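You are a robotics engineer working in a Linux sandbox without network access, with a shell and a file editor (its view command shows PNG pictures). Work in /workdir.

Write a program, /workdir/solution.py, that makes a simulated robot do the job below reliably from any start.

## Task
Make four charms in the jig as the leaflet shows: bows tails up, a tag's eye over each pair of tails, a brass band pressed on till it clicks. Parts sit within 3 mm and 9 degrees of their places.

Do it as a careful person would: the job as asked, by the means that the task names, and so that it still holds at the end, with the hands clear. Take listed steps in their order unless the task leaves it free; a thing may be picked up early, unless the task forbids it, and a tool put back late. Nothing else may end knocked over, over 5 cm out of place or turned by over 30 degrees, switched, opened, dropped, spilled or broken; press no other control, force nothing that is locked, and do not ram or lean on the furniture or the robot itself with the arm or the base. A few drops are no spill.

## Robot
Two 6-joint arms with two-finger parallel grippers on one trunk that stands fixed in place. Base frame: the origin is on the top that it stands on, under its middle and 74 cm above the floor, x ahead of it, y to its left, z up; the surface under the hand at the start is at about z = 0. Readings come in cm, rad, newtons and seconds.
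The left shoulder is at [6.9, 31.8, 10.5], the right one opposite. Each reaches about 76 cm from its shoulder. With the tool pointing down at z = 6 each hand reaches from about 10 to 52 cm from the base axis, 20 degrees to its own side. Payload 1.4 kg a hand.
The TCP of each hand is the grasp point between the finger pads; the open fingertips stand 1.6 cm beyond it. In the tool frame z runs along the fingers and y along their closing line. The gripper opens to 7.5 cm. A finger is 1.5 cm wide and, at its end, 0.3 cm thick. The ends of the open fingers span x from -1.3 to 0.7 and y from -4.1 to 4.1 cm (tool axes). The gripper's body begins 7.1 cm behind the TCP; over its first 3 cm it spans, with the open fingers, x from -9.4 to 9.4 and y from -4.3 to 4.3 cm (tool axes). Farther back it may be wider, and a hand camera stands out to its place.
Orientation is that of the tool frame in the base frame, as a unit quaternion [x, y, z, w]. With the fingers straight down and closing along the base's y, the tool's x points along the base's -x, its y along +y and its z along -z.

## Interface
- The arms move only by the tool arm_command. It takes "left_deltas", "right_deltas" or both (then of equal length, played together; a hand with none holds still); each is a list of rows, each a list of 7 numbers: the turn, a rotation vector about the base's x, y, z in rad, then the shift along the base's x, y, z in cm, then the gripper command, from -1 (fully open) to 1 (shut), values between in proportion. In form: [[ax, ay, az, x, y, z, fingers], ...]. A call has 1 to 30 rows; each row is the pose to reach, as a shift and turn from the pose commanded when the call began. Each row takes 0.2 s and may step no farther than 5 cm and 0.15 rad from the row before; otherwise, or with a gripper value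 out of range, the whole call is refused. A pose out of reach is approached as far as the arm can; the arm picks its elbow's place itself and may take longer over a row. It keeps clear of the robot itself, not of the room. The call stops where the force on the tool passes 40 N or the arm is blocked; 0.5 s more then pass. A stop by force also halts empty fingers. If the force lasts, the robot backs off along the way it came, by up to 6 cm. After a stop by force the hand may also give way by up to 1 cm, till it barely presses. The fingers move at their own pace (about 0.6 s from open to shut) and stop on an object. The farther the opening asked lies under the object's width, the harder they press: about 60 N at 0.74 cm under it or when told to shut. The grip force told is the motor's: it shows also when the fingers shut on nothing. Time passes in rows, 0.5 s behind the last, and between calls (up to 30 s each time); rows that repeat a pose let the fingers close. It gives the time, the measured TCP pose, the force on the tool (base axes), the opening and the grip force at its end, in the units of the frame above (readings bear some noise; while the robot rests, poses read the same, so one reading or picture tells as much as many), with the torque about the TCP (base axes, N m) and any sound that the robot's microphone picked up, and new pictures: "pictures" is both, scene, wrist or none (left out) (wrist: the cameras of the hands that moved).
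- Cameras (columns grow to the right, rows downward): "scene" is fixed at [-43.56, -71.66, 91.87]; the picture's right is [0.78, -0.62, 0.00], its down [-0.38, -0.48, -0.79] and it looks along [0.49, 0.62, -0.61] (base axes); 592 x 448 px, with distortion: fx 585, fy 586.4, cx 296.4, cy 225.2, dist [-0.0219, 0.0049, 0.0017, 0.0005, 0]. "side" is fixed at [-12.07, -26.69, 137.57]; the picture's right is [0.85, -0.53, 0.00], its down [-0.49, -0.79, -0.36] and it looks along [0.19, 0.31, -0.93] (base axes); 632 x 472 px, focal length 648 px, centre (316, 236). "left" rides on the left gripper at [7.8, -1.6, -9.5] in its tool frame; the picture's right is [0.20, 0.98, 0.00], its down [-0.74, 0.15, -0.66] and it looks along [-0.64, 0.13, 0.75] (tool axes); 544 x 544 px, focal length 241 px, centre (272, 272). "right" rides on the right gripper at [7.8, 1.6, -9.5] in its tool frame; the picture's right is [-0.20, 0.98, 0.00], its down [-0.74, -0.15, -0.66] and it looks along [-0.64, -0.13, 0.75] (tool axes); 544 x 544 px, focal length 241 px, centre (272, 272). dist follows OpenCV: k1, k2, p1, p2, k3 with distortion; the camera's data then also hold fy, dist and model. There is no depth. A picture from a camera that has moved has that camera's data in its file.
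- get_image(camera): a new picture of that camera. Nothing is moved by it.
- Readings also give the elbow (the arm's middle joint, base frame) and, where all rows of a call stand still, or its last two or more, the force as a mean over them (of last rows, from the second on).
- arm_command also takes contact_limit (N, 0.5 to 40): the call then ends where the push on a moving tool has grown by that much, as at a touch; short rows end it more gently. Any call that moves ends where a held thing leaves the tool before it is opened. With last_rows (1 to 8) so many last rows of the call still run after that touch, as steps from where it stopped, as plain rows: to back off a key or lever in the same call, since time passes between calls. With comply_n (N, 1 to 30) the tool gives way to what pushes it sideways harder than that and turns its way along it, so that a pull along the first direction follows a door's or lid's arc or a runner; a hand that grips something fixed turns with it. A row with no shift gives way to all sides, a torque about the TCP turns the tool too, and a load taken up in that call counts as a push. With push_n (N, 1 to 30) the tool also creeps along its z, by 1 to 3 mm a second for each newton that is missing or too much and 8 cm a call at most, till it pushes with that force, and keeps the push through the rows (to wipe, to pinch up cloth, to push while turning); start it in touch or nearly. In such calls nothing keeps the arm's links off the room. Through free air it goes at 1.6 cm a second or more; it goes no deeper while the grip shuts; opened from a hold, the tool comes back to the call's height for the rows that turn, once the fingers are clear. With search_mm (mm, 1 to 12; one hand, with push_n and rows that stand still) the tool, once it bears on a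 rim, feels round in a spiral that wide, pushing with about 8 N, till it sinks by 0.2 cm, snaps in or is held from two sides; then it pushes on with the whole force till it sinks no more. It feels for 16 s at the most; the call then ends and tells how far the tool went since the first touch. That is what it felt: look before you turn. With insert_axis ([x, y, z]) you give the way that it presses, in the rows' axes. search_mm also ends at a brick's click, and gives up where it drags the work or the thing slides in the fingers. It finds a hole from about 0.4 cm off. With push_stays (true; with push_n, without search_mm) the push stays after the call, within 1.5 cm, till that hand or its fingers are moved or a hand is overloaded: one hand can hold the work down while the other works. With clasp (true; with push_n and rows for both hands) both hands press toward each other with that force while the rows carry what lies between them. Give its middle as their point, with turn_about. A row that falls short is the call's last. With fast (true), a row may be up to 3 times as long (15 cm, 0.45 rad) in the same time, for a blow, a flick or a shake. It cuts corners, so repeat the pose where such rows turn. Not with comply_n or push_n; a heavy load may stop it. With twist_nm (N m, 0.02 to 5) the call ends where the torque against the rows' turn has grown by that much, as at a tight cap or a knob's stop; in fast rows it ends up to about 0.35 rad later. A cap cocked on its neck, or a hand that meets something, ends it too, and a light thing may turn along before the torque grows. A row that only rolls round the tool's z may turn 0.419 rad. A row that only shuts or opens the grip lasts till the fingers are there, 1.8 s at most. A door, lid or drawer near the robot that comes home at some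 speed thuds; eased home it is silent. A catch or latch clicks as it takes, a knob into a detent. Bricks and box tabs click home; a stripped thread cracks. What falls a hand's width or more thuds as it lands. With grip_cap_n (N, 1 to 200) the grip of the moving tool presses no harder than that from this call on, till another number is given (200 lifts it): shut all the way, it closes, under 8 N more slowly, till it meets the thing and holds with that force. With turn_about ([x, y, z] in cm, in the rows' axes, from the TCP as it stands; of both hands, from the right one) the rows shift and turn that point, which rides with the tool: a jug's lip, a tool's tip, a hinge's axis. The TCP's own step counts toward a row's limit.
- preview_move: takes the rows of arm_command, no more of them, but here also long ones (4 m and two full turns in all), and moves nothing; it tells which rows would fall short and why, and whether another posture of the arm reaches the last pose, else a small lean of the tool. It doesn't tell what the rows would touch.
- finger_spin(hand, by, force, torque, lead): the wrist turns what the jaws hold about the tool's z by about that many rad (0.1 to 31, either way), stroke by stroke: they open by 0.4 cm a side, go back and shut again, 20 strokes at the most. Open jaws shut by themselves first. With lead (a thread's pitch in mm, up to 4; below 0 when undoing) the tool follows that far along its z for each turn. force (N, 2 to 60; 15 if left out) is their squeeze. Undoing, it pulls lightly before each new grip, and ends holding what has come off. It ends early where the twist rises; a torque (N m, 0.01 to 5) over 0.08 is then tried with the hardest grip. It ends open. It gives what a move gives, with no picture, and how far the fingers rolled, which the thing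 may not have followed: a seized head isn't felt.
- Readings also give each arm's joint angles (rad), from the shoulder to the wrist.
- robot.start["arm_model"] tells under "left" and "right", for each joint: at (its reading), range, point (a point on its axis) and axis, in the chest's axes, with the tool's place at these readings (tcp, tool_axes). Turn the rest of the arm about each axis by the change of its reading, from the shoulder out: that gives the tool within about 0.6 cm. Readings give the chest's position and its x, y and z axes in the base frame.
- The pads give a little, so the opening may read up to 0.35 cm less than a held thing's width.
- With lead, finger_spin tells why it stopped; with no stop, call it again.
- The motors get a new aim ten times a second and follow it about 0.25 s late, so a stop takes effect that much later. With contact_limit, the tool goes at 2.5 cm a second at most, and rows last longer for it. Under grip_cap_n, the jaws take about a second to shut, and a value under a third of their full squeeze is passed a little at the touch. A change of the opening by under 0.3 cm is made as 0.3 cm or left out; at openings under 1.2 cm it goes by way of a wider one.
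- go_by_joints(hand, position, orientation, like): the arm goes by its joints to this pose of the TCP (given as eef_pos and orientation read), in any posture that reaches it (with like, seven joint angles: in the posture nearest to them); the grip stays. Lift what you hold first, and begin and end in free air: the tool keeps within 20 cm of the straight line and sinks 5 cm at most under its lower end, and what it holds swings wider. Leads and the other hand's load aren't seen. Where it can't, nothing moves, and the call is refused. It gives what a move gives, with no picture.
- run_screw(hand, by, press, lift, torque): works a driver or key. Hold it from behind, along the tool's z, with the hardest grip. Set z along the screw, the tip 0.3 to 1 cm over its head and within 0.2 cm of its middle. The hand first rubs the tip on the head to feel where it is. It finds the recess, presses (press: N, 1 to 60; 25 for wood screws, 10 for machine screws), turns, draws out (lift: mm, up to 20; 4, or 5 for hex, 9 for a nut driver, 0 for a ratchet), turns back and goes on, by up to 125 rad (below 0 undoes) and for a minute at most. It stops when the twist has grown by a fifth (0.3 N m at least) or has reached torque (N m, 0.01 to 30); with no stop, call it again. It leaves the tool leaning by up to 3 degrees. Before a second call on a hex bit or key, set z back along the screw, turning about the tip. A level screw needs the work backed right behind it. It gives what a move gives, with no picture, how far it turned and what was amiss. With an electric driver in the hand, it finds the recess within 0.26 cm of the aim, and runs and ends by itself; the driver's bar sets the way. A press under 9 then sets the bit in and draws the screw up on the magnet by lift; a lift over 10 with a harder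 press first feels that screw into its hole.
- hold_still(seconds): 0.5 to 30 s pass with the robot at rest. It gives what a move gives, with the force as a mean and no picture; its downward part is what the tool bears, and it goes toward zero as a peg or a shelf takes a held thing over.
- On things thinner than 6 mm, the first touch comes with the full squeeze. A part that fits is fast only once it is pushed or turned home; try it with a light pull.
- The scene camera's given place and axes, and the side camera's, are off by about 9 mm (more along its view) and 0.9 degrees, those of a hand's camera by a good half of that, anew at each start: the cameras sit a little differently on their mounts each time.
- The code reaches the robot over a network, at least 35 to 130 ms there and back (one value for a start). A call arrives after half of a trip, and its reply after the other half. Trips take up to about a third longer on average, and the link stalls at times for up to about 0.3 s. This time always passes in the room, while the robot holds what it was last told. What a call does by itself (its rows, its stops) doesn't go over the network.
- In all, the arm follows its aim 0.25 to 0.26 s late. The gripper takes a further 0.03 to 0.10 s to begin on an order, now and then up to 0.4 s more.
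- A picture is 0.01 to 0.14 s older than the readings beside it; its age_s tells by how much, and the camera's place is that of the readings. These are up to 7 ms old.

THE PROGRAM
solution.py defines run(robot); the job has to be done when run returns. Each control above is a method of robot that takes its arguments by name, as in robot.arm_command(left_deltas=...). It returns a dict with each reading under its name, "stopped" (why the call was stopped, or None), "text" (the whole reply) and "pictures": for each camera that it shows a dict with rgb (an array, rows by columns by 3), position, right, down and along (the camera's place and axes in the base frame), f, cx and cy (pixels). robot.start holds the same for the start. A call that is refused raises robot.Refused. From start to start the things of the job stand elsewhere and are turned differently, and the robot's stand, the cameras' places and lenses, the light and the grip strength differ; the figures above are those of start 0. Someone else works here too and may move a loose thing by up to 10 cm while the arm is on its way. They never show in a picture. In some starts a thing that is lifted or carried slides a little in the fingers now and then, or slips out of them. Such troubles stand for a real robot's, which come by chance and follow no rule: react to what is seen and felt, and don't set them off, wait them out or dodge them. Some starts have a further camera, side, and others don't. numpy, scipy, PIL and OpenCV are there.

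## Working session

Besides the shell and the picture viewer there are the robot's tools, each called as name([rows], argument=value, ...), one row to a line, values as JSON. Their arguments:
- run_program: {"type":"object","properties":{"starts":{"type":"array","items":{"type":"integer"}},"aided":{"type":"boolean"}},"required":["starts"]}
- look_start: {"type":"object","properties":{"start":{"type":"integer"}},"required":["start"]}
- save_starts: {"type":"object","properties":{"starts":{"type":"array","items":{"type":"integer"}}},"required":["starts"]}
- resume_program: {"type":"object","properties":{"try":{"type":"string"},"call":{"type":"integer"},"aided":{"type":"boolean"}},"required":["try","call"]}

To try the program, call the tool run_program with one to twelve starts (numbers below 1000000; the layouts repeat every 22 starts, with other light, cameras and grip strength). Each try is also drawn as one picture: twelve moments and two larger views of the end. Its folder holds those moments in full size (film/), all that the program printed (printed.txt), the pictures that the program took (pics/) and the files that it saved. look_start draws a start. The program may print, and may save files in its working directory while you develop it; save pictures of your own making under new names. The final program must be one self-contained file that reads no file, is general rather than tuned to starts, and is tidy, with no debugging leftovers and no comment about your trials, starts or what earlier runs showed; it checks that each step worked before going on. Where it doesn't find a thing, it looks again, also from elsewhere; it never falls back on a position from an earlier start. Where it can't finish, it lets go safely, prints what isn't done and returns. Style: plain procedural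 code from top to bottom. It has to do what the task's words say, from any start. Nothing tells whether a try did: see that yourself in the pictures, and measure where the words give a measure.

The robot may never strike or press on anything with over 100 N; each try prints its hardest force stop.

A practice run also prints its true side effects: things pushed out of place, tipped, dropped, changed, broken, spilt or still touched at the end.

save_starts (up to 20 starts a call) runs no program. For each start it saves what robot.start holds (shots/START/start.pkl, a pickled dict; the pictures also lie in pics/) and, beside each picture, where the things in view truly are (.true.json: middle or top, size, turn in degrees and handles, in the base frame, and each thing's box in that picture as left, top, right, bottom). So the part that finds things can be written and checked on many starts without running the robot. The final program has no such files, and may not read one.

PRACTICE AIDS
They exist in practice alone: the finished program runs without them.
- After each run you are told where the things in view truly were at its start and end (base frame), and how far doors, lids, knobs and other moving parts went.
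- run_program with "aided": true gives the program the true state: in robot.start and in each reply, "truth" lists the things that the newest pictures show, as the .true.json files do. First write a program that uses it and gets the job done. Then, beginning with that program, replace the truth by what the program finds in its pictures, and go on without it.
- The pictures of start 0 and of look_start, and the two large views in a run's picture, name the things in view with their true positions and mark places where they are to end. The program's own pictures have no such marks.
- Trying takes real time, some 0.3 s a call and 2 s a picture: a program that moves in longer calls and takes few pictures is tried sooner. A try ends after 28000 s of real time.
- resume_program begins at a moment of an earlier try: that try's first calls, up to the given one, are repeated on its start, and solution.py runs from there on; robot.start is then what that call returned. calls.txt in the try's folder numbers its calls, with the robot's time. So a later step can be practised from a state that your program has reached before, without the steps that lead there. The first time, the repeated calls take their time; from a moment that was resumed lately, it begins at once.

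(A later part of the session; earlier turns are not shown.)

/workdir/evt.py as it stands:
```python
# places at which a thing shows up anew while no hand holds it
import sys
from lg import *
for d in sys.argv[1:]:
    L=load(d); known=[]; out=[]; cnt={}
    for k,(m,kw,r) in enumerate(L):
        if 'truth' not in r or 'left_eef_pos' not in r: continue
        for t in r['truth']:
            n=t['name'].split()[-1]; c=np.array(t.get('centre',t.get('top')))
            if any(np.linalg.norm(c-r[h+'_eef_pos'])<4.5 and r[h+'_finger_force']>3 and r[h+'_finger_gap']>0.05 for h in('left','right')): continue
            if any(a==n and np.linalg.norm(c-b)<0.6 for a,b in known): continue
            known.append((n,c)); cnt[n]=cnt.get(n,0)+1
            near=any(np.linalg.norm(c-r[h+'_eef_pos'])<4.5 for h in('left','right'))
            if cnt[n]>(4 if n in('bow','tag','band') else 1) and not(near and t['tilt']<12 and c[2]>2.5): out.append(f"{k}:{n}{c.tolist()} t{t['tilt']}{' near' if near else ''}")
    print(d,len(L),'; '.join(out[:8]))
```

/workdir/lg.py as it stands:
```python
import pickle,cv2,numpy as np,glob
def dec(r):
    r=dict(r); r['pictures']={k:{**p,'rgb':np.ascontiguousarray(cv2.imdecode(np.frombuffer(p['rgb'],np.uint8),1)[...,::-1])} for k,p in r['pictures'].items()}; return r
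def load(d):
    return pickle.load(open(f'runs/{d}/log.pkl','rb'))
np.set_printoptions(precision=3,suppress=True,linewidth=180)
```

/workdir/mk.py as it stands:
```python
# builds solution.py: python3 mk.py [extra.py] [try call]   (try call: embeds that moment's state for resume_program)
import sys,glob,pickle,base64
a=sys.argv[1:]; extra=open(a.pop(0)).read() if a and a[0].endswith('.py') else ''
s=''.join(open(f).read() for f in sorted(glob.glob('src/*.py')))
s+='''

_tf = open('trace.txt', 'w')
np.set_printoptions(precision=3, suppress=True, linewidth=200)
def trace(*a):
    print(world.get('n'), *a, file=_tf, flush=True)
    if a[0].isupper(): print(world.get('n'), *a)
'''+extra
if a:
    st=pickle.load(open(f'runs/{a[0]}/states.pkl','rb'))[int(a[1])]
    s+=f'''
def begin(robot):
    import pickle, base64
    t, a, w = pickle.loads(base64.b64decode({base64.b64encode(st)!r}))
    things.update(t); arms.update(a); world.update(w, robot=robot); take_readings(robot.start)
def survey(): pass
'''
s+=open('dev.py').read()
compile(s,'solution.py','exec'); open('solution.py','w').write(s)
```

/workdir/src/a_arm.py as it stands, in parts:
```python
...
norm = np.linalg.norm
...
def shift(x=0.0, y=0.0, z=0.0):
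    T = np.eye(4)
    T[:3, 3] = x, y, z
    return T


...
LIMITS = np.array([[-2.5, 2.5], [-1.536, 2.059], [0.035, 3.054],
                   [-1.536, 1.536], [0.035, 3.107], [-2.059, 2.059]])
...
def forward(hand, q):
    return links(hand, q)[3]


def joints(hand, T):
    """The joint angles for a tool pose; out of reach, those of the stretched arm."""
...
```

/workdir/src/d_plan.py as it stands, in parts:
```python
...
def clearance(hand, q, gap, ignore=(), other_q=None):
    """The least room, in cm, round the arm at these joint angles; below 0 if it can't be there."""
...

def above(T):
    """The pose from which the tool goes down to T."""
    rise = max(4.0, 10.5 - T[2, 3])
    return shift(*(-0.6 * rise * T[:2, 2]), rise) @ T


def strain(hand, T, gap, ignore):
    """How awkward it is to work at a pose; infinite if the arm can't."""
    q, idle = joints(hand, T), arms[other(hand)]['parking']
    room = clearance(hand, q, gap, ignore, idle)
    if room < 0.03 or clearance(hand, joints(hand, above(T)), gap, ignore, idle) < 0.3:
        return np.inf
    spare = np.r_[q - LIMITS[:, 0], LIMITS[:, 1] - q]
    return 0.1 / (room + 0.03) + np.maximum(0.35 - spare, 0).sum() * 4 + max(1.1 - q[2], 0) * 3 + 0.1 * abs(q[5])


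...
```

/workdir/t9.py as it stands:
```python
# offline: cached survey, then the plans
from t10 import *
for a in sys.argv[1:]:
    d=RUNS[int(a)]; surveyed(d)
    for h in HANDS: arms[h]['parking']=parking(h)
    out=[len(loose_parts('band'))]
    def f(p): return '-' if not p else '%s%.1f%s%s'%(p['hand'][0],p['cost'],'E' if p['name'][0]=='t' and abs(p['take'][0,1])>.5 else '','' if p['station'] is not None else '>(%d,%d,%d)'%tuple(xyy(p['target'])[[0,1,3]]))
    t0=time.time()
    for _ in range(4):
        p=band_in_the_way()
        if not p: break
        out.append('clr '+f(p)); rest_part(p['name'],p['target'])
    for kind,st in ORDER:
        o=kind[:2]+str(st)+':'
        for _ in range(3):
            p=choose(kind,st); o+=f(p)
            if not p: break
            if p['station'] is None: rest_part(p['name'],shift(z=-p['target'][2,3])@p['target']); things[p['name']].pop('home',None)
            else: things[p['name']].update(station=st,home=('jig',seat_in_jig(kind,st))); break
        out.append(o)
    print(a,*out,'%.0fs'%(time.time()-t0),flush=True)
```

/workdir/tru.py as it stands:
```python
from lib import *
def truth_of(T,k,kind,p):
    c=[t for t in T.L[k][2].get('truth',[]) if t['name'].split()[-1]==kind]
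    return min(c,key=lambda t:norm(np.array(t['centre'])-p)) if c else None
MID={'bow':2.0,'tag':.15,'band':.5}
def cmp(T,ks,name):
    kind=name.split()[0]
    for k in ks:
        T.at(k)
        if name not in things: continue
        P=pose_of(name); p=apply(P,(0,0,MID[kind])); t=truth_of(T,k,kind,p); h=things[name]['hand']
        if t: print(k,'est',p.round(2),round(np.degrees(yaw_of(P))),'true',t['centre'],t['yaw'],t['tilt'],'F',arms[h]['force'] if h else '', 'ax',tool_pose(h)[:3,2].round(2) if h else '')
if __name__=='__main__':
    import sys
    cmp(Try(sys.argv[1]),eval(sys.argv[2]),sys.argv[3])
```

```bash
cd /workdir && python3 - <<'EOF'
import re
p='src/d_plan.py'; s=open(p).read()
s=s.replace('''def above(T):
    """The pose from which the tool goes down to T."""
    rise = max(4.0, 10.5 - T[2, 3])
    return shift(*(-0.6 * rise * T[:2, 2]), rise) @ T
''','''def above(hand, T):
    """The pose from which the tool goes down to T."""
    height = max(4.0, 10.5 - T[2, 3])
    q = joints(hand, shift(*(-0.6 * height * T[:2, 2]), height) @ T)
    return forward(hand, np.clip(q, LIMITS[:, 0] + 0.12, LIMITS[:, 1] - 0.12))
''')
s=s.replace("clearance(hand, joints(hand, above(T)), gap, ignore, idle) < 0.3:",
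 "min(clearance(hand, joints(hand, P), gap, ignore, idle)\n                          for P in (above(hand, T), shift(z=3.5) @ T)) < 0.2:")
open(p,'w').write(s)
p='src/f_job.py'; s=open(p).read()
s=s.replace('above(','above(hand, ').replace('from above(hand, ','from above(')
open(p,'w').write(s)
p='t10.py'; s=open(p).read()
s=s.replace('above(T)','above(hand,T)'); open(p,'w').write(s)
EOF
grep -n "above" src/*.py | cut -c1-150;  export OMP_NUM_THREADS=1 OPENBLAS_NUM_THREADS=1; (timeout 560 python3 t9.py 0 1 2 3 4 5 6 7 8 9 10 > v/a.txt 2>&1 &  timeout 560 python3 t9.py 11 12 13 14 15 16 17 18 19 20 21 > v/b.txt 2>&1; wait); cat v/a.txt v/b.txt | cut -c1-260 | sed 's/ b[oa][0-3]:[lr][01]\.[0-9]//g'
```

```text
src/c_see.py:263:# ---------------------------------------------------------------- the table from above
src/d_plan.py:181:def above(hand, T):
src/d_plan.py:193:                          for P in (above(hand, T), shift(z=3.5) @ T)) < 0.2:
src/f_job.py:49:    move(hand, above(hand, start))
src/f_job.py:58:    """Checks, from above a part, that it is there, and learns its exact place."""
src/f_job.py:94:    require(travel(hand, above(hand, planned @ G), pictures='wrist'), f'no way leads to the {kind}')
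src/f_job.py:104:            move(hand, above(hand, pose_of(name) @ G))
src/f_job.py:137:    require(travel(hand, above(hand, goal), pictures='wrist'), 'no way leads to a free place')
src/f_job.py:171:    require(travel(hand, above(hand, goal(0)), pictures='wrist'), 'no way leads to the jig')
0 4 ta0:l0.4 ta1:l0.4 ta2:l0.7 ta3:r0.6 25s
1 3 ta0:l0.5 ta1:l3.4E ta2:r1.1 ta3:r0.4 ba3:- 13s
2 4 clr l1.7>(27,17,135) ta0:l1.0 ta1:l1.1 ta2:l0.5 ta3:l0.5 21s
3 4 ta0:r0.5 ta1:r0.5 ta2:r0.5 ta3:r2.5E 23s
4 4 ta0:r0.4 bo3:r2.4 ta1:r0.4 ta2:r0.4 ta3:r0.4 21s
5 4 ta0:l2.1 ta1:r0.7 ta2:r0.5 ta3:r2.0 15s
6 4 ta0:r0.5 bo3:r2.3 ta1:r0.5 ta2:r0.5 ta3:r1.7 17s
7 4 ta0:r0.4 ta1:r0.4 ta2:r0.4 ta3:r0.9 14s
8 4 ta0:l0.5 ta1:l0.5 ta2:l0.7 ta3:r0.5 19s
9 4 ta0:l0.8 ta1:l0.5 ta2:r0.8 ta3:r0.8 14s
10 4 ta0:l2.8 ta1:l2.9 ta2:l0.5 ta3:l0.5 ba2:r2.2 18s
11 4 clr r0.7>(32,-20,14) ta0:r0.4 ta1:r0.4 ta2:r0.4 ta3:r0.4 25s
12 4 clr r1.3>(32,-15,14) ta0:r0.4 ta1:r0.4 ta2:r0.4 ta3:r0.4 19s
13 4 clr l0.7>(35,20,-30) ta0:l0.5 ta1:l0.6 ta2:l0.7 ta3:r1.0 18s
14 4 ta0:l1.2 ta1:l0.5 ta2:l0.9 ta3:r0.7 21s
15 4 ta0:r0.5 bo3:l2.0 ta1:r1.0 ta2:r1.0 ta3:r1.0 22s
16 4 clr r2.4>(35,-15,14) ta0:r0.5 bo3:r2.3 ta1:r0.5 ta2:r0.5 ta3:r0.6 17s
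17 4 clr l0.7>(32,10,45) ta0:l0.5 ta1:l1.0 ta2:r1.1 ta3:r0.5 20s
18 4 clr l1.2>(32,5,-165) ta0:r2.0 ta1:r0.7 ta2:r0.5 ta3:r0.5 21s
19 4 clr l3.4>(32,17,-14) clr l0.8>(32,12,105) ta0:l1.0 ta1:l2.5 ta2:r1.2 ta3:r0.5 26s
20 4 ta0:l0.4 ta1:l0.5 ta2:l1.0 ta3:r0.5 17s
21 4 clr l0.9>(15,17,150) ta0:l0.9 ta1:l3.4E ta2:r1.0 ta3:r0.4 ba1:l2.7 18s
```

```bash
cd /workdir && python3 mk.py
```

```text
(no output)
```

run_program(starts=[1,10,21,19], aided=true)

```text
start 1: the program ran to its end; ended at 256 s after 191 calls; force stops 0; side effects: jig tag2 is still touched; picture: runs/015_start1/film.png
truly, at the start (base frame, cm): stiff-tailed bow middle [13.5, 44.7, 2.8], turned -74.0 degrees; blank tag middle [19.8, -11.0, 2.0], turned 17.0 degrees; stiff-tailed bow middle [15.4, 37.8, 2.8], turned -74.0 degrees; blank tag middle [21.1, -15.2, 2.0], turned 17.0 degrees; stiff-tailed bow middle [19.6, 46.5, 2.8], turned -74.0 degrees; blank tag middle [22.5, -19.4, 2.0], turned 17.0 degrees; stiff-tailed bow middle [21.6, 39.5, 2.8], turned -74.0 degrees; blank tag middle [23.8, -23.6, 2.0], turned 17.0 degrees; brass crimp band middle [39.2, -9.4, 0.5], turned -51.0 degrees; brass crimp band middle [34.7, 10.6, 0.5], turned 48.0 degrees; brass crimp band middle [33.3, 15.7, 0.5], turned -9.0 degrees; leaflet middle [52.3, 21.0, 13.3], turned -84.0 degrees; tag rest middle [24.7, -16.4, 0.9], turned -73.0 degrees; box of crimp bands middle [63.6, -29.0, 4.0], turned -96.0 degrees; bow holder middle [17.5, 42.1, 0.8], turned -74.0 degrees; red cord cone middle [63.6, 57.0, 8.4], turned -90.0 degrees
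truly, at the end (base frame, cm): stiff-tailed bow middle [26.9, 11.6, 2.8], turned -90.0 degrees; blank tag middle [25.0, 24.8, 2.8], turned 0.0 degrees; stiff-tailed bow middle [26.9, 5.1, 2.8], turned -91.0 degrees; blank tag middle [24.8, 18.9, 9.9], turned -4.0 degrees; stiff-tailed bow middle [26.9, 18.3, 2.8], turned -90.0 degrees; blank tag middle [22.5, -19.4, 2.0], turned 17.0 degrees; stiff-tailed bow middle [26.9, 24.9, 2.8], turned -90.0 degrees; blank tag middle [23.8, -23.6, 2.0], turned 17.0 degrees; brass crimp band middle [34.7, 10.6, 0.5], turned 48.0 degrees; brass crimp band middle [26.9, 24.9, 3.5], turned 6.0 degrees; bow holder middle [17.5, 42.1, 0.8], turned -74.0 degrees; leaflet middle [52.3, 21.0, 13.3], turned -84.0 degrees; tag rest middle [24.7, -16.4, 0.9], turned -73.0 degrees; tape measure middle [13.6, -87.2, 0.9], turned -90.0 degrees; dish middle [27.1, -86.0, 1.3], turned 0.0 degrees
144 BLOCKED tag 6 0 [-0.012 -0.019  0.451] 0.01 0.02
153 BLOCKED tag 6 0 [-0.03   0.045  0.48 ] 0.02 0.02
162 BLOCKED tag 6 0 [-0.017  0.002  0.5  ] 0.02 0.03
171 BLOCKED tag 6 0 [-0.048 -0.003  0.489] 0.03 0.03
181 BLOCKED tag 6 0 [-0.08  -0.005  0.471] 0.03 0.03
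188 BLOCKED tag 6 1.0 [ 0.509 -0.447  0.716] 0.04 0.11
189 TROUBLE tag 1 the tag does not go in
191 TROUBLE tag 1 there is no free place on the table
191 TROUBLE tag 1 there is no free place on the table
191 TROUBLE tag 1 there is no free place on the table
191 TROUBLE tag 1 there is no free place on the table
191 TROUBLE tag 1 there is no free place on the table
Not done: charm 2, tag: there is no free place on the table.
Not done: there is no free place on the table.
calls 192 real 886 cpu 32

start 10: the program ran to its end; ended at 473 s after 334 calls; force stops 1, the hardest at 43 N; side effects: none; picture: runs/015_start10/film.png
truly, at the start (base frame, cm): stiff-tailed bow middle [7.6, 59.5, 2.8], turned -68.0 degrees; blank tag middle [10.4, 1.4, 2.0], turned 2.0 degrees; stiff-tailed bow middle [10.3, 52.8, 2.8], turned -68.0 degrees; blank tag middle [10.5, -3.0, 2.0], turned 2.0 degrees; stiff-tailed bow middle [13.5, 61.9, 2.8], turned -68.0 degrees; blank tag middle [10.7, -7.4, 2.0], turned 2.0 degrees; stiff-tailed bow middle [16.2, 55.2, 2.8], turned -68.0 degrees; blank tag middle [10.8, -11.8, 2.0], turned 2.0 degrees; brass crimp band middle [26.5, -18.7, 0.5], turned 49.0 degrees; brass crimp band middle [28.6, 4.3, 0.5], turned 0.0 degrees; brass crimp band middle [22.2, 7.7, 0.5], turned -84.0 degrees; brass crimp band middle [18.8, -20.6, 0.5], turned -126.0 degrees; leaflet middle [45.3, 18.9, 13.3], turned -86.0 degrees; box of crimp bands middle [53.6, -19.0, 4.0], turned -96.0 degrees; bow holder middle [11.9, 57.3, 0.8], turned -68.0 degrees; tag rest middle [13.6, -5.1, 0.9], turned -88.0 degrees
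truly, at the end (base frame, cm): stiff-tailed bow middle [16.9, 15.2, 2.8], turned -90.0 degrees; blank tag middle [15.0, 34.9, 2.8], turned 0.0 degrees; stiff-tailed bow middle [16.9, 21.7, 2.8], turned -90.0 degrees; blank tag middle [15.1, 28.4, 2.8], turned 0.0 degrees; stiff-tailed bow middle [16.9, 28.3, 2.8], turned -90.0 degrees; blank tag middle [15.1, 21.7, 2.8], turned 0.0 degrees; stiff-tailed bow middle [16.9, 35.0, 2.8], turned -90.0 degrees; blank tag middle [15.0, 15.1, 2.8], turned 0.0 degrees; brass crimp band middle [16.9, 15.2, 3.5], turned 111.0 degrees; brass crimp band middle [16.9, 35.0, 3.5], turned 14.0 degrees; brass crimp band middle [16.9, 28.3, 3.5], turned 7.0 degrees; brass crimp band middle [16.9, 21.7, 3.5], turned -38.0 degrees; bow holder middle [11.9, 57.3, 0.8], turned -68.0 degrees; dish middle [17.1, -76.0, 1.3], turned 0.0 degrees; tape measure middle [3.6, -77.2, 0.9], turned -90.0 degrees
247 TROUBLE band 2 the arm was stopped
304 REPLAN band 14
calls 335 real 1550 cpu 61

start 21: the program ran to its end; ended at 445 s after 301 calls; force stops 0; side effects: none; picture: runs/015_start21/film.png
truly, at the start (base frame, cm): stiff-tailed bow middle [12.5, 48.0, 2.8], turned -66.0 degrees; blank tag middle [26.7, -10.5, 2.0], turned 13.0 degrees; stiff-tailed bow middle [15.4, 41.5, 2.8], turned -66.0 degrees; blank tag middle [27.7, -14.8, 2.0], turned 13.0 degrees; stiff-tailed bow middle [18.3, 50.6, 2.8], turned -66.0 degrees; blank tag middle [28.7, -19.1, 2.0], turned 13.0 degrees; stiff-tailed bow middle [21.3, 44.1, 2.8], turned -66.0 degrees; blank tag middle [29.8, -23.4, 2.0], turned 13.0 degrees; brass crimp band middle [19.6, 12.3, 0.6], turned 92.0 degrees; brass crimp band middle [12.5, 21.2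, 0.5], turned 179.0 degrees; brass crimp band middle [13.9, 11.1, 0.5], turned -69.0 degrees; brass crimp band middle [15.6, -24.7, 0.5], turned 139.0 degrees; leaflet middle [46.4, 22.6, 13.3], turned -89.0 degrees; tag rest middle [31.1, -16.2, 0.9], turned -77.0 degrees; bow holder middle [16.9, 46.0, 0.8], turned -66.0 degrees; box of crimp bands middle [63.6, -29.0, 4.0], turned -96.0 degrees
truly, at the end (base frame, cm): stiff-tailed bow middle [26.9, 11.8, 2.8], turned -90.0 degrees; blank tag middle [25.0, 24.9, 2.8], turned 0.0 degrees; stiff-tailed bow middle [26.9, 5.0, 2.8], turned -90.0 degrees; blank tag middle [25.1, 18.3, 2.8], turned 0.0 degrees; stiff-tailed bow middle [26.9, 18.3, 2.8], turned -90.0 degrees; blank tag middle [25.0, 5.1, 2.8], turned -2.0 degrees; stiff-tailed bow middle [26.9, 24.9, 2.8], turned -90.0 degrees; blank tag middle [25.0, 11.7, 2.8], turned 1.0 degrees; brass crimp band middle [26.9, 24.9, 3.5], turned 38.0 degrees; brass crimp band middle [26.9, 5.0, 3.5], turned 179.0 degrees; brass crimp band middle [26.9, 18.3, 3.5], turned -8.0 degrees; brass crimp band middle [26.9, 11.8, 3.5], turned 110.0 degrees; bow holder middle [16.8, 46.0, 0.8], turned -66.0 degrees; tag rest middle [31.1, -16.2, 0.9], turned -77.0 degrees; leaflet middle [46.4, 22.6, 13.3], turned -89.0 degrees; dish middle [27.1, -86.0, 1.3], turned 0.0 degrees
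14 LYING band 16
15 REPLAN band 16
23 RELAY band 16
71 REPLAN band 16
204 BLOCKED tag 7 1.0 [0.119 0.274 0.891] -0.01 0.13
221 REPLAN band 13
calls 302 real 1410 cpu 54

start 19: the program ran to its end; ended at 490 s after 328 calls; force stops 0; side effects: none; picture: runs/015_start19/film.png
truly, at the start (base frame, cm): stiff-tailed bow middle [17.8, 44.1, 2.8], turned -80.0 degrees; blank tag middle [28.6, -10.3, 2.0], turned 6.0 degrees; stiff-tailed bow middle [19.1, 37.0, 2.8], turned -80.0 degrees; blank tag middle [29.1, -14.7, 2.0], turned 6.0 degrees; stiff-tailed bow middle [24.1, 45.2, 2.8], turned -80.0 degrees; blank tag middle [29.6, -19.1, 2.0], turned 6.0 degrees; stiff-tailed bow middle [25.4, 38.1, 2.8], turned -80.0 degrees; blank tag middle [30.0, -23.5, 2.0], turned 6.0 degrees; brass crimp band middle [8.6, -11.1, 0.5], turned 46.0 degrees; brass crimp band middle [25.3, 11.0, 1.3], turned -69.0 degrees; brass crimp band middle [32.7, -4.5, 0.5], turned -102.0 degrees; brass crimp band middle [24.2, 7.8, 1.3], turned 162.0 degrees; leaflet middle [49.4, 26.8, 13.3], turned -86.0 degrees; tag rest middle [32.3, -16.6, 0.9], turned -84.0 degrees; box of crimp bands middle [63.6, -29.0, 4.0], turned -96.0 degrees; bow holder middle [21.6, 41.1, 0.8], turned -80.0 degrees
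truly, at the end (base frame, cm): stiff-tailed bow middle [26.9, 11.7, 2.8], turned -90.0 degrees; blank tag middle [25.0, 24.9, 2.8], turned 0.0 degrees; stiff-tailed bow middle [26.9, 5.1, 2.8], turned -90.0 degrees; blank tag middle [25.1, 18.3, 2.8], turned 0.0 degrees; stiff-tailed bow middle [26.9, 18.3, 2.8], turned -90.0 degrees; blank tag middle [25.0, 5.1, 2.8], turned 0.0 degrees; stiff-tailed bow middle [26.9, 24.9, 2.8], turned -90.0 degrees; blank tag middle [25.1, 11.7, 2.8], turned 0.0 degrees; brass crimp band middle [26.9, 5.1, 3.5], turned 48.0 degrees; brass crimp band middle [26.9, 24.9, 3.5], turned -83.0 degrees; brass crimp band middle [26.9, 18.3, 3.5], turned 4.0 degrees; brass crimp band middle [26.9, 11.7, 3.5], turned 157.0 degrees; bow holder middle [21.6, 41.0, 0.8], turned -80.0 degrees; tag rest middle [32.3, -16.6, 0.9], turned -84.0 degrees; tape measure middle [13.6, -87.2, 0.9], turned -90.0 degrees; leaflet middle [49.4, 26.8, 13.3], turned -86.0 degrees
20 RELAY band 14
33 RELAY band 15
223 REPLAN band 15
250 TROUBLE band 2 the band is not where it was
calls 329 real 1517 cpu 63
```

```bash
cd /workdir && ls runs/015_start1 && grep -v " align " runs/015_start1/trace.txt | sed -n '/^1[23][0-9] plan tag 6/,$p' | head -70 | cut -c1-170
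```

```text
calls.txt
film
film.png
log.pkl
pics
printed.txt
solution.py
states.pkl
trace.txt
127 plan tag 6 1 left 3.3737800583426916 [-0.    -0.174 -0.985] [24.58  18.252  2.57 ]
127 travel left [ 20.531 -15.87   10.544] 1
129 miss [ 0.107 -0.148  0.08 ] [ 2.1 -7.1  2.7] ['rest', 'tag 6']
130 miss [-0.061  0.207 -0.287] [ 0.7 -3.5  1.1] ['rest', 'tag 6']
131 miss [-0.03   0.012  0.064] [-1.5  2.2 -0.9] ['rest', 'tag 6']
132 miss [-0.053 -0.043  0.174] [ 1.2 -3.   0.8] ['rest', 'tag 6']
133 closed tag 6 5.04 [ 0.005  0.004  0.001 -0.027  0.078 -0.034]
135 travel left [24.593 19.189 10.5  ] 1
136 track True [0.025 0.03  1.332] -0.009593118207936797
137 miss [-0.128  0.309  0.104] [0.4 1.4 1.8] ['jig']
138 miss [-0.077  0.059 -0.119] [-0.4  0.7  1.5] ['jig']
138 track True [0.044 0.023 1.293] -0.007877733618693886
139 miss [-0.02  -0.047 -0.009] [1.2 0.2 1.3] ['jig']
140 track True [0.067 0.005 1.271] -0.010634123150463113
140 down tag 6 1.95 [-0.007 -0.034 -0.001] [-1.5  3.5 -1.4]
141 track True [ 0.067 -0.003  1.272] -0.011748049218085407
141 down tag 6 1.6 [-0.046  0.031 -0.074] [ 0.2 -1.2  1. ]
142 track True [0.068 0.001 1.268] -0.015720861154931806
142 down tag 6 1.0 [-0.043  0.007 -0.032] [ 1.3 -0.7  0.3]
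143 track True [0.066 0.003 1.27 ] -0.013378272392838316
143 down tag 6 0.4 [-0.009 -0.009  0.057] [-0.5  1.6  3.5]
144 track True [0.059 0.001 1.28 ] -0.019132040775087723
144 down tag 6 0 [-0.012 -0.019  0.451] [ 0.1 -1.1  7.9]
144 BLOCKED tag 6 0 [-0.012 -0.019  0.451] 0.01 0.02
145 track True [ 0.055 -0.007  1.283] -0.024670674839603265
146 miss [0.003 0.061 0.062] [ 0.8  0.4 -1.1] ['jig']
146 track True [0.066 0.016 1.265] -0.02359917003885215
147 miss [ 0.132 -0.007  0.192] [-2.8  0.9 -1.1] ['jig']
148 miss [ 0.002 -0.029  0.022] [-0.5  1.9 -0.5] ['jig']
149 track True [ 0.07  -0.005  1.263] -0.022868687612735923
149 down tag 6 1.95 [ 0.038 -0.042 -0.037] [0.5 0.  0.2]
150 track True [0.067 0.002 1.27 ] -0.02136482812485763
150 down tag 6 1.6 [-0.043  0.01   0.001] [0.2 0.1 1.2]
151 track True [0.069 0.026 1.26 ] -0.02870458714523701
151 down tag 6 1.0 [-0.036  0.07   0.085] [0.9 1.2 3.4]
152 track True [ 0.067 -0.014  1.267] -0.023475670566766582
152 down tag 6 0.4 [-0.018  0.036  0.083] [ 1.5 -1.   4.3]
153 track True [ 0.072 -0.03   1.26 ] -0.024723371521386244
153 down tag 6 0 [-0.03   0.045  0.48 ] [0.1 0.3 6.4]
153 BLOCKED tag 6 0 [-0.03   0.045  0.48 ] 0.02 0.02
154 track True [ 0.069 -0.026  1.268] -0.02881959957002276
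155 miss [ 0.066  0.057 -0.002] [ 4.2 -1.2  0.9] ['jig']
155 track True [0.074 0.007 1.252] -0.027052316478925274
156 miss [-0.001  0.024  0.242] [0.5 0.5 2.6] ['jig']
157 miss [ 0.057 -0.026 -0.01 ] [-0.4 -1.   1.8] ['jig']
158 track True [ 0.072 -0.008  1.256] -0.025715282123343623
158 down tag 6 1.95 [-0.043 -0.047  0.024] [-0.5  0.   1.2]
159 track True [0.074 0.001 1.251] -0.029677841367994794
159 down tag 6 1.6 [-0.126  0.001 -0.098] [-0.4 -0.7 -0.1]
160 track True [0.073 0.004 1.245] -0.03770898568441139
160 down tag 6 1.0 [ 0.064 -0.1    0.066] [ 2.7 -1.2  0.5]
161 track True [ 0.068 -0.015  1.259] -0.03368014211221511
161 down tag 6 0.4 [-0.008  0.027  0.116] [-0.4 -0.1  3.9]
162 track True [ 0.062 -0.024  1.269] -0.032461870302308016
162 down tag 6 0 [-0.017  0.002  0.5  ] [-1.2  1.2  5.6]
162 BLOCKED tag 6 0 [-0.017  0.002  0.5  ] 0.02 0.03
163 track True [ 0.058 -0.02   1.275] -0.03206071001833467
164 miss [-0.026 -0.044  0.072] [-1.1  0.2 -1. ] ['jig']
164 track True [0.062 0.016 1.27 ] -0.03352761603591606
165 miss [ 0.006 -0.05   0.211] [ 1.  -0.8  1.2] ['jig']
166 miss [-0.07   0.013  0.002] [-2.7  1.3  0. ] ['jig']
167 track True [0.053 0.001 1.282] -0.031418886393503924
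167 down tag 6 1.95 [ 0.057  0.012 -0.079] [-0.2 -0.6  1.2]
168 track True [0.043 0.006 1.301] -0.031769090132039955
168 down tag 6 1.6 [0.019 0.028 0.007] [ 0.6 -1.3  1.1]
169 track True [0.059 0.007 1.27 ] -0.037767984530156236
169 down tag 6 1.0 [-0.025  0.078  0.019] [-3.9  0.7 -2.6]
170 track True [ 0.061 -0.018  1.271] -0.03665626233822631
170 down tag 6 0.4 [-0.041  0.007  0.108] [-0.5  0.6  2.8]
171 track True [ 0.054 -0.025  1.285] -0.038118589779476825
```

```bash
cd /workdir && grep -v " align " runs/015_start10/trace.txt | awk '$1>=236 && $1<=262' | head -40 | cut -c1-190; python3 - <<'EOF'
from lg import *
L=load('015_start10')
for k in range(244,250):
    print(k,L[k][0],{a:(len(b) if isinstance(b,list) else b) for a,b in L[k][1].items()},L[k][2].get('stopped'),L[k][2].get('right_eef_pos'),L[k][2].get('left_eef_pos'))
print(L[247][2]['text'][:700])
EOF
python3 evt.py 015_start1 015_start10 015_start19 015_start21 | cut -c1-400
```

```text
236 down band 14 1.6 [-0.098  0.02   0.019] [ 1.2 -1.   0.1]
237 down band 14 1.1 [-0.036 -0.038 -0.066] [-1.3 -0.4  0.3]
238 down band 14 0.3 [-0.06   0.013 -0.008] [ 3.5 -0.4  1.2]
239 press [-0.3 -0.8  4.5] [16.45 21.84  4.69] False
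240 press [-1.6 -2.2 11.2] [16.5  21.84  4.65] False
241 press [-2.9 -1.6 14.1] [16.53 21.87  4.56] False
242 press [-5.4 -3.3 19.4] [16.6  21.9   4.45] False
243 press [-5.4 -2.  18.7] [16.59 21.92  3.98] False
244 press [-6.  -0.9 24.8] [16.58 21.91  3.87] False
245 press [-6.3 -1.4 29.1] [16.5  22.05  3.7 ] False
246 press [-7.9 -0.7 33.9] [16.51 22.04  3.67] False
247 TROUBLE band 2 the arm was stopped
249 travel left [21.793 20.859 10.5  ] 1
251 miss [-0.04   0.151 -0.527] [-0.9 -0.5  1.6] []
252 miss [-0.162  0.113 -0.447] [-0.1  1.  -1.1] []
253 miss [-0.017  0.069 -0.133] [-0.6 -0.3  1.5] []
256 travel left [12.84  48.794 16.   ] 1
257 travel right [ 17.472 -13.617  16.   ] 1
258 travel right [20.339 -9.521 20.   ] 1
259 travel right [ 25.696 -26.527  16.   ] 1
260 travel right [ 30.62  -25.659  20.   ] 1
261 travel right [ 23.321 -40.     16.   ] 1
262 travel right [ 27.651 -42.5    20.   ] 1
244 arm_command {'left_deltas': 3} None [12.9, -48.83, 16.27] [16.58, 21.91, 3.87]
245 arm_command {'left_deltas': 3} None [12.9, -48.83, 16.27] [16.5, 22.05, 3.7]
246 arm_command {'left_deltas': 3} None [12.9, -48.83, 16.27] [16.51, 22.04, 3.67]
247 arm_command {'left_deltas': 3} stopped in row 2 (left hand): the force on the tool passed its limit at 43 N (the readings are from after the stop); the commanded pose is now the measured one [12.88, -48.83, 16.27] [16.59, 21.91, 4.07]
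248 arm_command {'left_deltas': 3, 'pictures': 'wrist'} None [12.89, -48.83, 16.27] [16.56, 21.98, 5.88]
249 arm_command {'left_deltas': 3, 'pictures': 'wrist'} None [12.89, -48.83, 16.27] [15.2, 20.64, 10.15]
time: 344.9
left_eef_pos: [16.59, 21.91, 4.07]
left_orientation: [-0.233, 0.936, 0.08, 0.25]
left_contact_force: [-1.3, 0.5, 6.4]
left_torque: [0.01, 0.02, 0.02]
left_finger_gap: 1.05
left_finger_force: 53.9
left_joint angles: [1.007, -0.562, 0.0, 2.566, 1.134, 2.101, 1.496]
left_elbow: [-0.42, 40.21, 32.79]
right_eef_pos: [12.88, -48.83, 16.27]
right_orientation: [0.595, 0.804, -0.009, 0.008]
right_contact_force: [1.1, 1.6, -0.6]
right_torque: [-0.06, 0.02, 0.0]
right_finger_gap: 7.49
right_finger_force: 0.1
right_joint angles: [-1.225, -0.115, 0.0, 1.782, 1.454, 1.578, 0.049]
right_elbow: [5.6, -29.01, 36.69]
left joints allow a turn about the tool's z of: [1.047, -0.524]
chest position: [
015_start1 192 
015_start10 335 254:band[24.6, 20.3, 0.5] t0 near
015_start19 329 24:band[33.3, 17.2, 0.5] t0 near; 37:band[33.6, 12.0, 0.5] t0 near; 250:band[34.3, 17.4, 0.5] t0; 251:band[34.7, 20.0, 0.5] t0
015_start21 302 28:band[16.5, 17.7, 0.5] t0 near
```

```bash
cd /workdir && grep -v " align " runs/015_start10/trace.txt | grep "plan band\|press\|closed band" | cut -c1-150 | head -70; cat cu.py; python3 tru.py 015_start10 "[232,235,238,248,249,253]" "band 14" | cut -c1-200
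```

```text
56 plan band 16 0 left 0.5718291995678471 [ 0. -0. -1.] [17.517 34.813  2.867]
62 closed band 16 1.12 [-0.002  0.002  0.    -0.102  0.04  -0.039]
72 press [ 0.1 -0.6  6.8] [16.69 34.8   4.9 ] False
73 press [ 0.2 -0.5 12.5] [16.71 34.79  4.88] False
74 press [ 1.1 -1.1 18.1] [16.71 34.84  4.85] False
75 press [ 2.9 -1.9 22.3] [16.66 34.85  4.76] False
76 press [ 0.  -1.3 27.2] [16.53 34.84  4.6 ] False
77 press [ 0.9 -2.1 31.4] [16.52 34.83  4.49] True
77 pressed 31.4 True
201 plan band 15 1 left 0.5028032564935041 [ 0. -0. -1.] [17.511 28.138  2.877]
206 closed band 15 1.05 [ 0.001 -0.008  0.002 -0.154  0.04  -0.208]
217 press [-0.2 -0.3  6.9] [16.71 28.17  4.83] False
218 press [ 0.4  2.1 12. ] [16.7  28.08  4.8 ] False
219 press [ 0.9  1.3 16.7] [16.73 28.1   4.67] True
219 pressed 16.7 True
223 plan band 14 2 left 2.1957145766896944 [ 0.25  -0.433 -0.866] [17.429 21.536  2.889]
228 closed band 14 1.05 [-0.002 -0.002 -0.002 -0.009  0.133 -0.08 ]
239 press [-0.3 -0.8  4.5] [16.45 21.84  4.69] False
240 press [-1.6 -2.2 11.2] [16.5  21.84  4.65] False
241 press [-2.9 -1.6 14.1] [16.53 21.87  4.56] False
242 press [-5.4 -3.3 19.4] [16.6  21.9   4.45] False
243 press [-5.4 -2.  18.7] [16.59 21.92  3.98] False
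244 press [-6.  -0.9 24.8] [16.58 21.91  3.87] False
245 press [-6.3 -1.4 29.1] [16.5  22.05  3.7 ] False
246 press [-7.9 -0.7 33.9] [16.51 22.04  3.67] False
273 plan band 13 2 left 1.942985853426845 [ 0.089 -0.33  -0.94 ] [17.438 21.529  2.886]
283 closed band 13 1.08 [ 0.003 -0.008  0.002 -0.203  0.031 -0.198]
298 press [-2.9  0.7  7.9] [16.45 21.94  4.63] False
299 press [-1.1 -0.9 12.5] [16.43 21.95  4.52] True
299 pressed 12.5 True
303 plan band 14 3 left 0.4496443585716108 [ 0. -0. -1.] [17.348 14.924  2.895]
304 plan band 14 3 left 0.4503151797866999 [ 0. -0. -1.] [17.347 14.924  2.895]
311 closed band 14 1.08 [ 0.002  0.002  0.003  0.052  0.044 -0.112]
325 press [ 0.7 -0.6  6.5] [16.93 15.52  4.83] False
326 press [-0.6  0.8 10.1] [16.98 15.53  4.78] False
327 press [ 0.9  0.3 15.3] [16.94 15.5   4.75] False
328 press [ 1.8  0.2 19.9] [16.95 15.51  4.64] True
328 pressed 19.9 True
# close-ups: python3 cu.py run "k list" out [win] [scale]
from lg import *
from geo import zoom
import sys
L=load(sys.argv[1]); ks=eval(sys.argv[2]); win=eval(sys.argv[4]) if len(sys.argv)>4 else (190,150,350,310); s=int(sys.argv[5]) if len(sys.argv)>5 else 3
ims=[]
for k in ks:
    r=dec(L[k][2])
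    for h in ('left','right'):
        if h in r['pictures']:
            im=zoom(np.clip(255*(r['pictures'][h]['rgb']/255)**.7,0,255).astype(np.uint8),*win,s,0); cv2.putText(im,f'{k}{h[0]}',(4,18),0,.6,(255,255,0),2); ims.append(im)
n=max(1,1500//ims[0].shape[1])
while len(ims)%n and len(ims)>n: ims.append(ims[0]*0)
cv2.imwrite(sys.argv[3],np.vstack([np.hstack(ims[i:i+n]) for i in range(0,len(ims),n)]))
232 est [17.28 21.67  6.49] 90 true [16.9, 21.9, 6.5] 140.0 2 F [-1.7 -1.8  1.7] ax [ 0.44  0.24 -0.86]
235 est [17.38 21.53  5.53] 89 true [17.0, 21.8, 5.7] 140.0 1 F [ 1.7 -0.2 -1.1] ax [ 0.44  0.24 -0.87]
238 est [17.39 21.55  3.68] 89 true [17.0, 21.8, 3.7] 140.0 1 F [ 3.5 -0.4  1.2] ax [ 0.44  0.24 -0.87]
248 est [17.56 21.64  4.71] 88 true [17.1, 21.9, 4.8] 140.0 1 F [-0.3 -2.6 -0.2] ax [ 0.45  0.24 -0.86]
249 est [16.09 20.27  8.95] 87 true [15.6, 20.4, 9.0] 140.0 1 F [ 0.9  2.5 -2. ] ax [ 0.46  0.23 -0.86]
253 est [24.98 20.07  0.27] 45 true [24.5, 20.3, 0.6] 97.0 2 F [-0.6 -0.3  1.5] ax [ 0.48 -0.13 -0.87]
```

```bash
cd /workdir && python3 cu.py 015_start10 "[235,237,238,248,297,300]" v/a.png "(180,130,360,310)" 3 >/dev/null; python3 - <<'EOF'
from lg import *
import numpy as np
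from scipy.spatial.transform import Rotation as R
L=load('015_start10')
for k in range(237,249):
    r=L[k][2]; print(k,r['left_eef_pos'],R.from_quat(r['left_orientation']).as_matrix()[:,2].round(3),r['left_finger_gap'],r['left_finger_force'],r['left_torque'],r.get('heard'),r['left_joint angles'])
for k in (238,248):
    for t in L[k][2]['truth']:
        c=np.array(t.get('centre',t.get('top')))
        if np.linalg.norm(c[:2]-[16,21.7])<2.5: print(k,t['name'],c,t['tilt'])
EOF
```

```text
237 [16.51, 21.81, 5.73] [ 0.405  0.272 -0.873] 1.05 53.8 [0.04, -0.01, 0.0] None [0.99, -0.562, 0.0, 2.496, 1.215, 2.08, 1.522]
238 [16.41, 21.89, 4.87] [ 0.41   0.272 -0.871] 1.05 53.7 [-0.09, 0.06, -0.08] None [0.997, -0.564, 0.0, 2.531, 1.182, 2.086, 1.529]
239 [16.45, 21.84, 4.69] [ 0.412  0.27  -0.87 ] 1.05 53.9 [0.03, 0.08, 0.03] None [0.998, -0.562, 0.0, 2.536, 1.173, 2.086, 1.531]
240 [16.5, 21.84, 4.65] [ 0.414  0.27  -0.869] 1.05 54.0 [0.05, 0.04, 0.04] None [0.997, -0.562, 0.0, 2.538, 1.168, 2.087, 1.525]
241 [16.53, 21.87, 4.56] [ 0.418  0.27  -0.867] 1.05 54.1 [0.05, 0.02, 0.01] None [1.0, -0.562, 0.0, 2.543, 1.162, 2.093, 1.524]
242 [16.6, 21.9, 4.45] [ 0.424  0.272 -0.864] 1.05 53.6 [0.04, -0.01, 0.11] None [1.004, -0.559, 0.0, 2.546, 1.157, 2.098, 1.517]
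243 [16.59, 21.92, 3.98] [ 0.425  0.269 -0.864] 1.05 54.7 [0.14, 0.07, 0.06] None [1.005, -0.557, 0.0, 2.566, 1.133, 2.1, 1.511]
244 [16.58, 21.91, 3.87] [ 0.425  0.269 -0.864] 1.05 54.1 [0.14, 0.16, 0.09] None [1.005, -0.557, 0.0, 2.571, 1.127, 2.1, 1.511]
245 [16.5, 22.05, 3.7] [ 0.424  0.274 -0.863] 1.05 54.0 [0.14, 0.17, 0.11] None [1.005, -0.557, 0.0, 2.578, 1.126, 2.1, 1.51]
246 [16.51, 22.04, 3.67] [ 0.425  0.273 -0.863] 1.05 54.3 [0.15, 0.17, 0.11] None [1.005, -0.555, 0.0, 2.578, 1.122, 2.1, 1.504]
247 [16.59, 21.91, 4.07] [ 0.431  0.266 -0.862] 1.05 53.9 [0.01, 0.02, 0.02] None [1.007, -0.562, 0.0, 2.566, 1.134, 2.101, 1.496]
248 [16.56, 21.98, 5.88] [ 0.425  0.269 -0.864] 1.05 53.9 [-0.01, -0.03, 0.08] None [1.004, -0.576, 0.0, 2.498, 1.218, 2.1, 1.501]
238 stiff-tailed bow [17.  21.8  2.8] 2
238 blank tag [15.2 21.8  2.8] 1
238 brass crimp band [17.  21.8  3.7] 1
248 stiff-tailed bow [17.  21.8  2.8] 2
248 blank tag [15.2 21.8  2.8] 0
248 brass crimp band [17.1 21.9  4.8] 1
```

View /workdir/v/a.png

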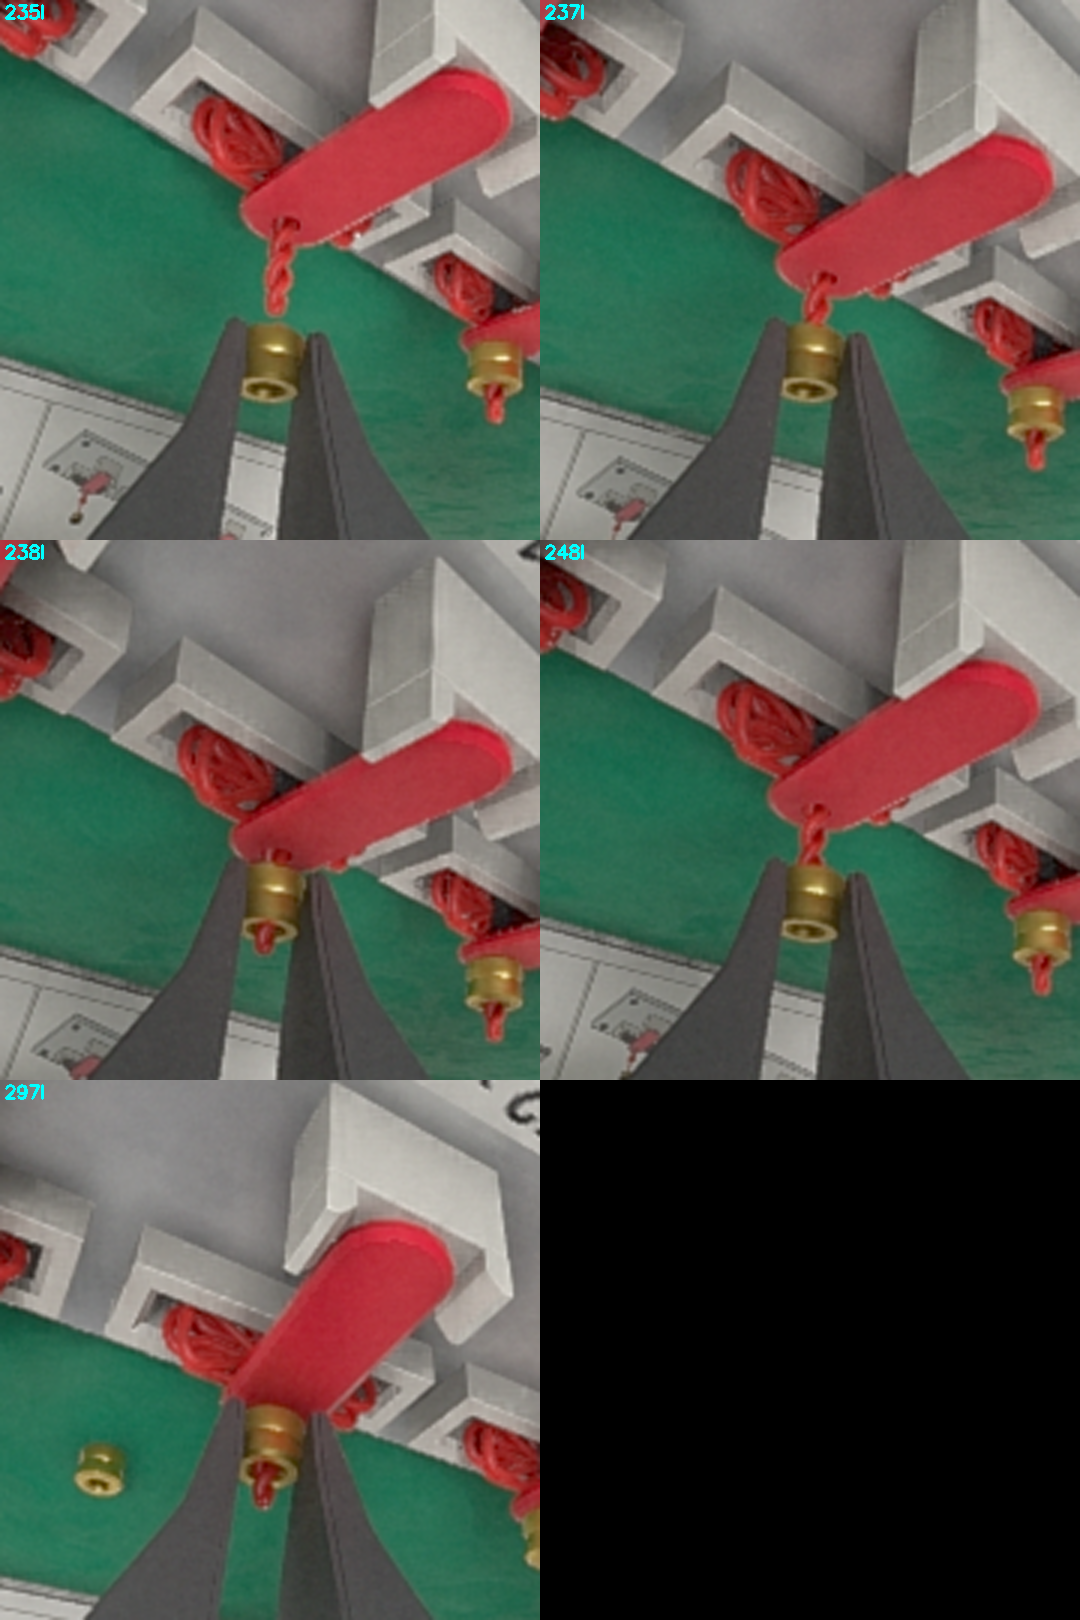

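```bash
cd /workdir && cat > pr.py <<'EOF'
import sys,re,glob,numpy as np
for d in sorted(glob.glob('runs/01[1-9]*')+glob.glob('runs/0[2-9]*')) if len(sys.argv)<2 else ['runs/'+a for a in sys.argv[1:]]:
    try: T=open(d+'/trace.txt').read().splitlines()
    except: continue
    o=[];lean=0;F=[]
    for l in T:
        w=l.split()
        if w[1]=='plan' and w[2]=='band':
            m=re.search(r'\[(.*?)\]',l); v=np.array(m.group(1).split(),float); lean=np.degrees(np.arccos(min(1,-v[2]))) if len(v)==3 and abs(np.linalg.norm(v)-1)<.01 else -1
        if w[1]=='press':
            v=np.array(re.search(r'\[(.*?)\]',l).group(1).split(),float); F.append(v)
            if 'True' in l or v[2]>33.5: o.append('%.0f%s(l%.0f s%.0f n%d)'%(v[2],'' if 'True' in l else 'X',lean,np.hypot(*v[:2]),len(F))); F=[]
    if o: print(d[5:],*o)
EOF
python3 pr.py | cut -c1-200
```

```text
015_start1 25(l0 s2 n6)
015_start10 31(l0 s2 n6) 17(l0 s2 n3) 34X(l30 s8 n8) 12(l20 s1 n2) 20(l0 s2 n4)
015_start19 22(l0 s1 n5) 20(l0 s1 n5) 22(l0 s1 n7) 15(l0 s2 n6)
015_start21 10(l0 s2 n3) 20(l0 s2 n5) 13(l20 s4 n8) 13(l10 s4 n5)
```

```bash
cd /workdir && cat > pr.py <<'EOF'
import sys,glob
from lg import *
from scipy.spatial.transform import Rotation as R
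for d in sys.argv[1:]:
    L=load(d); o=[]
    for k,(m,kw,r) in enumerate(L):
        if 'snap' in str(r.get('heard')) or (r.get('stopped') and 'force' in r['stopped']):
            h='left' if 'left_deltas' in kw else 'right'
            j=k
            while not L[j][2].get('pictures'): j-=1
            F=np.array(r[h+'_contact_force']); F0=np.array(L[k-1][2][h+'_contact_force']); z=R.from_quat(r[h+'_orientation']).as_matrix()[:,2]
            rr=np.hypot(r[h+'_eef_pos'][0]-6,abs(r[h+'_eef_pos'][1])*0+r[h+'_eef_pos'][1]-(30 if h=='left' else -30))
            o.append('%.0f>%.0f%s(l%.0f s%.0f n%d r%.0f)'%(F0[2],F[2],'X' if r.get('stopped') else '',np.degrees(np.arccos(-z[2])),np.hypot(*F0[:2]),k-j,rr))
    print(d,*o,flush=True)
EOF
python3 pr.py $(ls runs | grep "^01[125]") | cut -c1-200
```

```text
011_start1 23>26(l2 s1 n6 r21) 24>26(l1 s1 n7 r24) 14>14(l14 s4 n8 r47)
011_start11 16>15(l4 s3 n5 r33) 15>18(l4 s2 n5 r28) 19>22(l3 s2 n6 r24)
011_start12 21>22(l4 s1 n8 r33) 14>16(l3 s2 n5 r28) 24>27(l3 s1 n7 r24)
011_start13 15>18(l1 s2 n4 r21)
011_start2 17>20(l2 s2 n4 r17) 17>20(l1 s1 n4 r16) 18>21(l2 s2 n4 r18) 21>24(l1 s2 n6 r21)
011_start3 18>19(l2 s1 n7 r33) 8>10(l1 s4 n3 r28) 13>16(l1 s2 n4 r24)
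011_start4 22>24(l3 s1 n9 r33) 23>26(l3 s1 n8 r28) 25>27(l2 s1 n7 r24) 20>22(l1 s1 n5 r21)
011_start5 25>27(l1 s0 n8 r25) 17>18(l2 s3 n5 r30) 22>22(l6 s2 n10 r39)
011_start6 15>17(l3 s1 n6 r32) 22>23(l3 s2 n7 r28) 21>24(l2 s0 n6 r24) 13>16(l1 s2 n4 r22)
011_start7 12>13(l5 s2 n6 r41) 17>20(l5 s3 n7 r36) 12>12(l22 s3 n6 r30) 16>21(l4 s1 n6 r26)
011_start8 13>17(l2 s3 n4 r21) 21>24(l3 s2 n6 r24) 12>16(l3 s3 n4 r28) 12>13(l5 s3 n6 r41)
011_start9 22>25(l2 s2 n5 r17) -2>-2X(l1 s4 n0 r24) 14>17(l10 s2 n5 r20)
012_start0 23>27(l1 s1 n6 r21) 23>27(l2 s2 n7 r24) 23>26(l3 s1 n8 r28) 17>18(l4 s2 n9 r41)
012_start10 26>30(l2 s2 n6 r13) 7>12(l2 s1 n2 r18)
012_start14 12>17(l1 s2 n3 r17) 18>21(l0 s0 n5 r21) 21>26(l1 s2 n7 r26)
012_start15 20>22(l5 s3 n11 r41) 16>18(l3 s2 n7 r35) 22>23(l3 s2 n8 r30) 24>27(l2 s1 n7 r26)
012_start16 18>20(l0 s1 n7 r32)
012_start17 22>25(l2 s1 n6 r21) 18>20(l13 s1 n5 r24) 23>25(l3 s3 n8 r28) 20>23(l4 s3 n12 r41)
012_start18 18>20(l3 s2 n6 r26) 17>20(l4 s1 n6 r31) 9>12(l3 s2 n5 r38) 14>16(l3 s1 n6 r33)
012_start19 16>18(l3 s3 n5 r24) 23>25(l4 s0 n8 r28)
012_start20 24>25(l1 s1 n6 r21) 23>28(l22 s7 n7 r24) 14>14(l16 s3 n8 r48) 16>17(l2 s2 n6 r33)
012_start21
015_start1 21>25(l2 s2 n6 r21)
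015_start10 27>31(l2 s1 n6 r12) 12>17(l2 s2 n3 r11) 34>6X(l30 s8 n9 r13) 8>12(l19 s3 n2 r13) 15>20(l2 s1 n4 r18)
015_start19 19>22(l2 s2 n5 r21) 16>20(l3 s1 n5 r24) 22>22(l4 s1 n7 r28) 13>15(l4 s1 n6 r33)
015_start21 9>10(l4 s2 n3 r22) 14>20(l5 s1 n5 r24) 11>13(l26 s4 n8 r47) 10>13(l9 s3 n5 r33)
```

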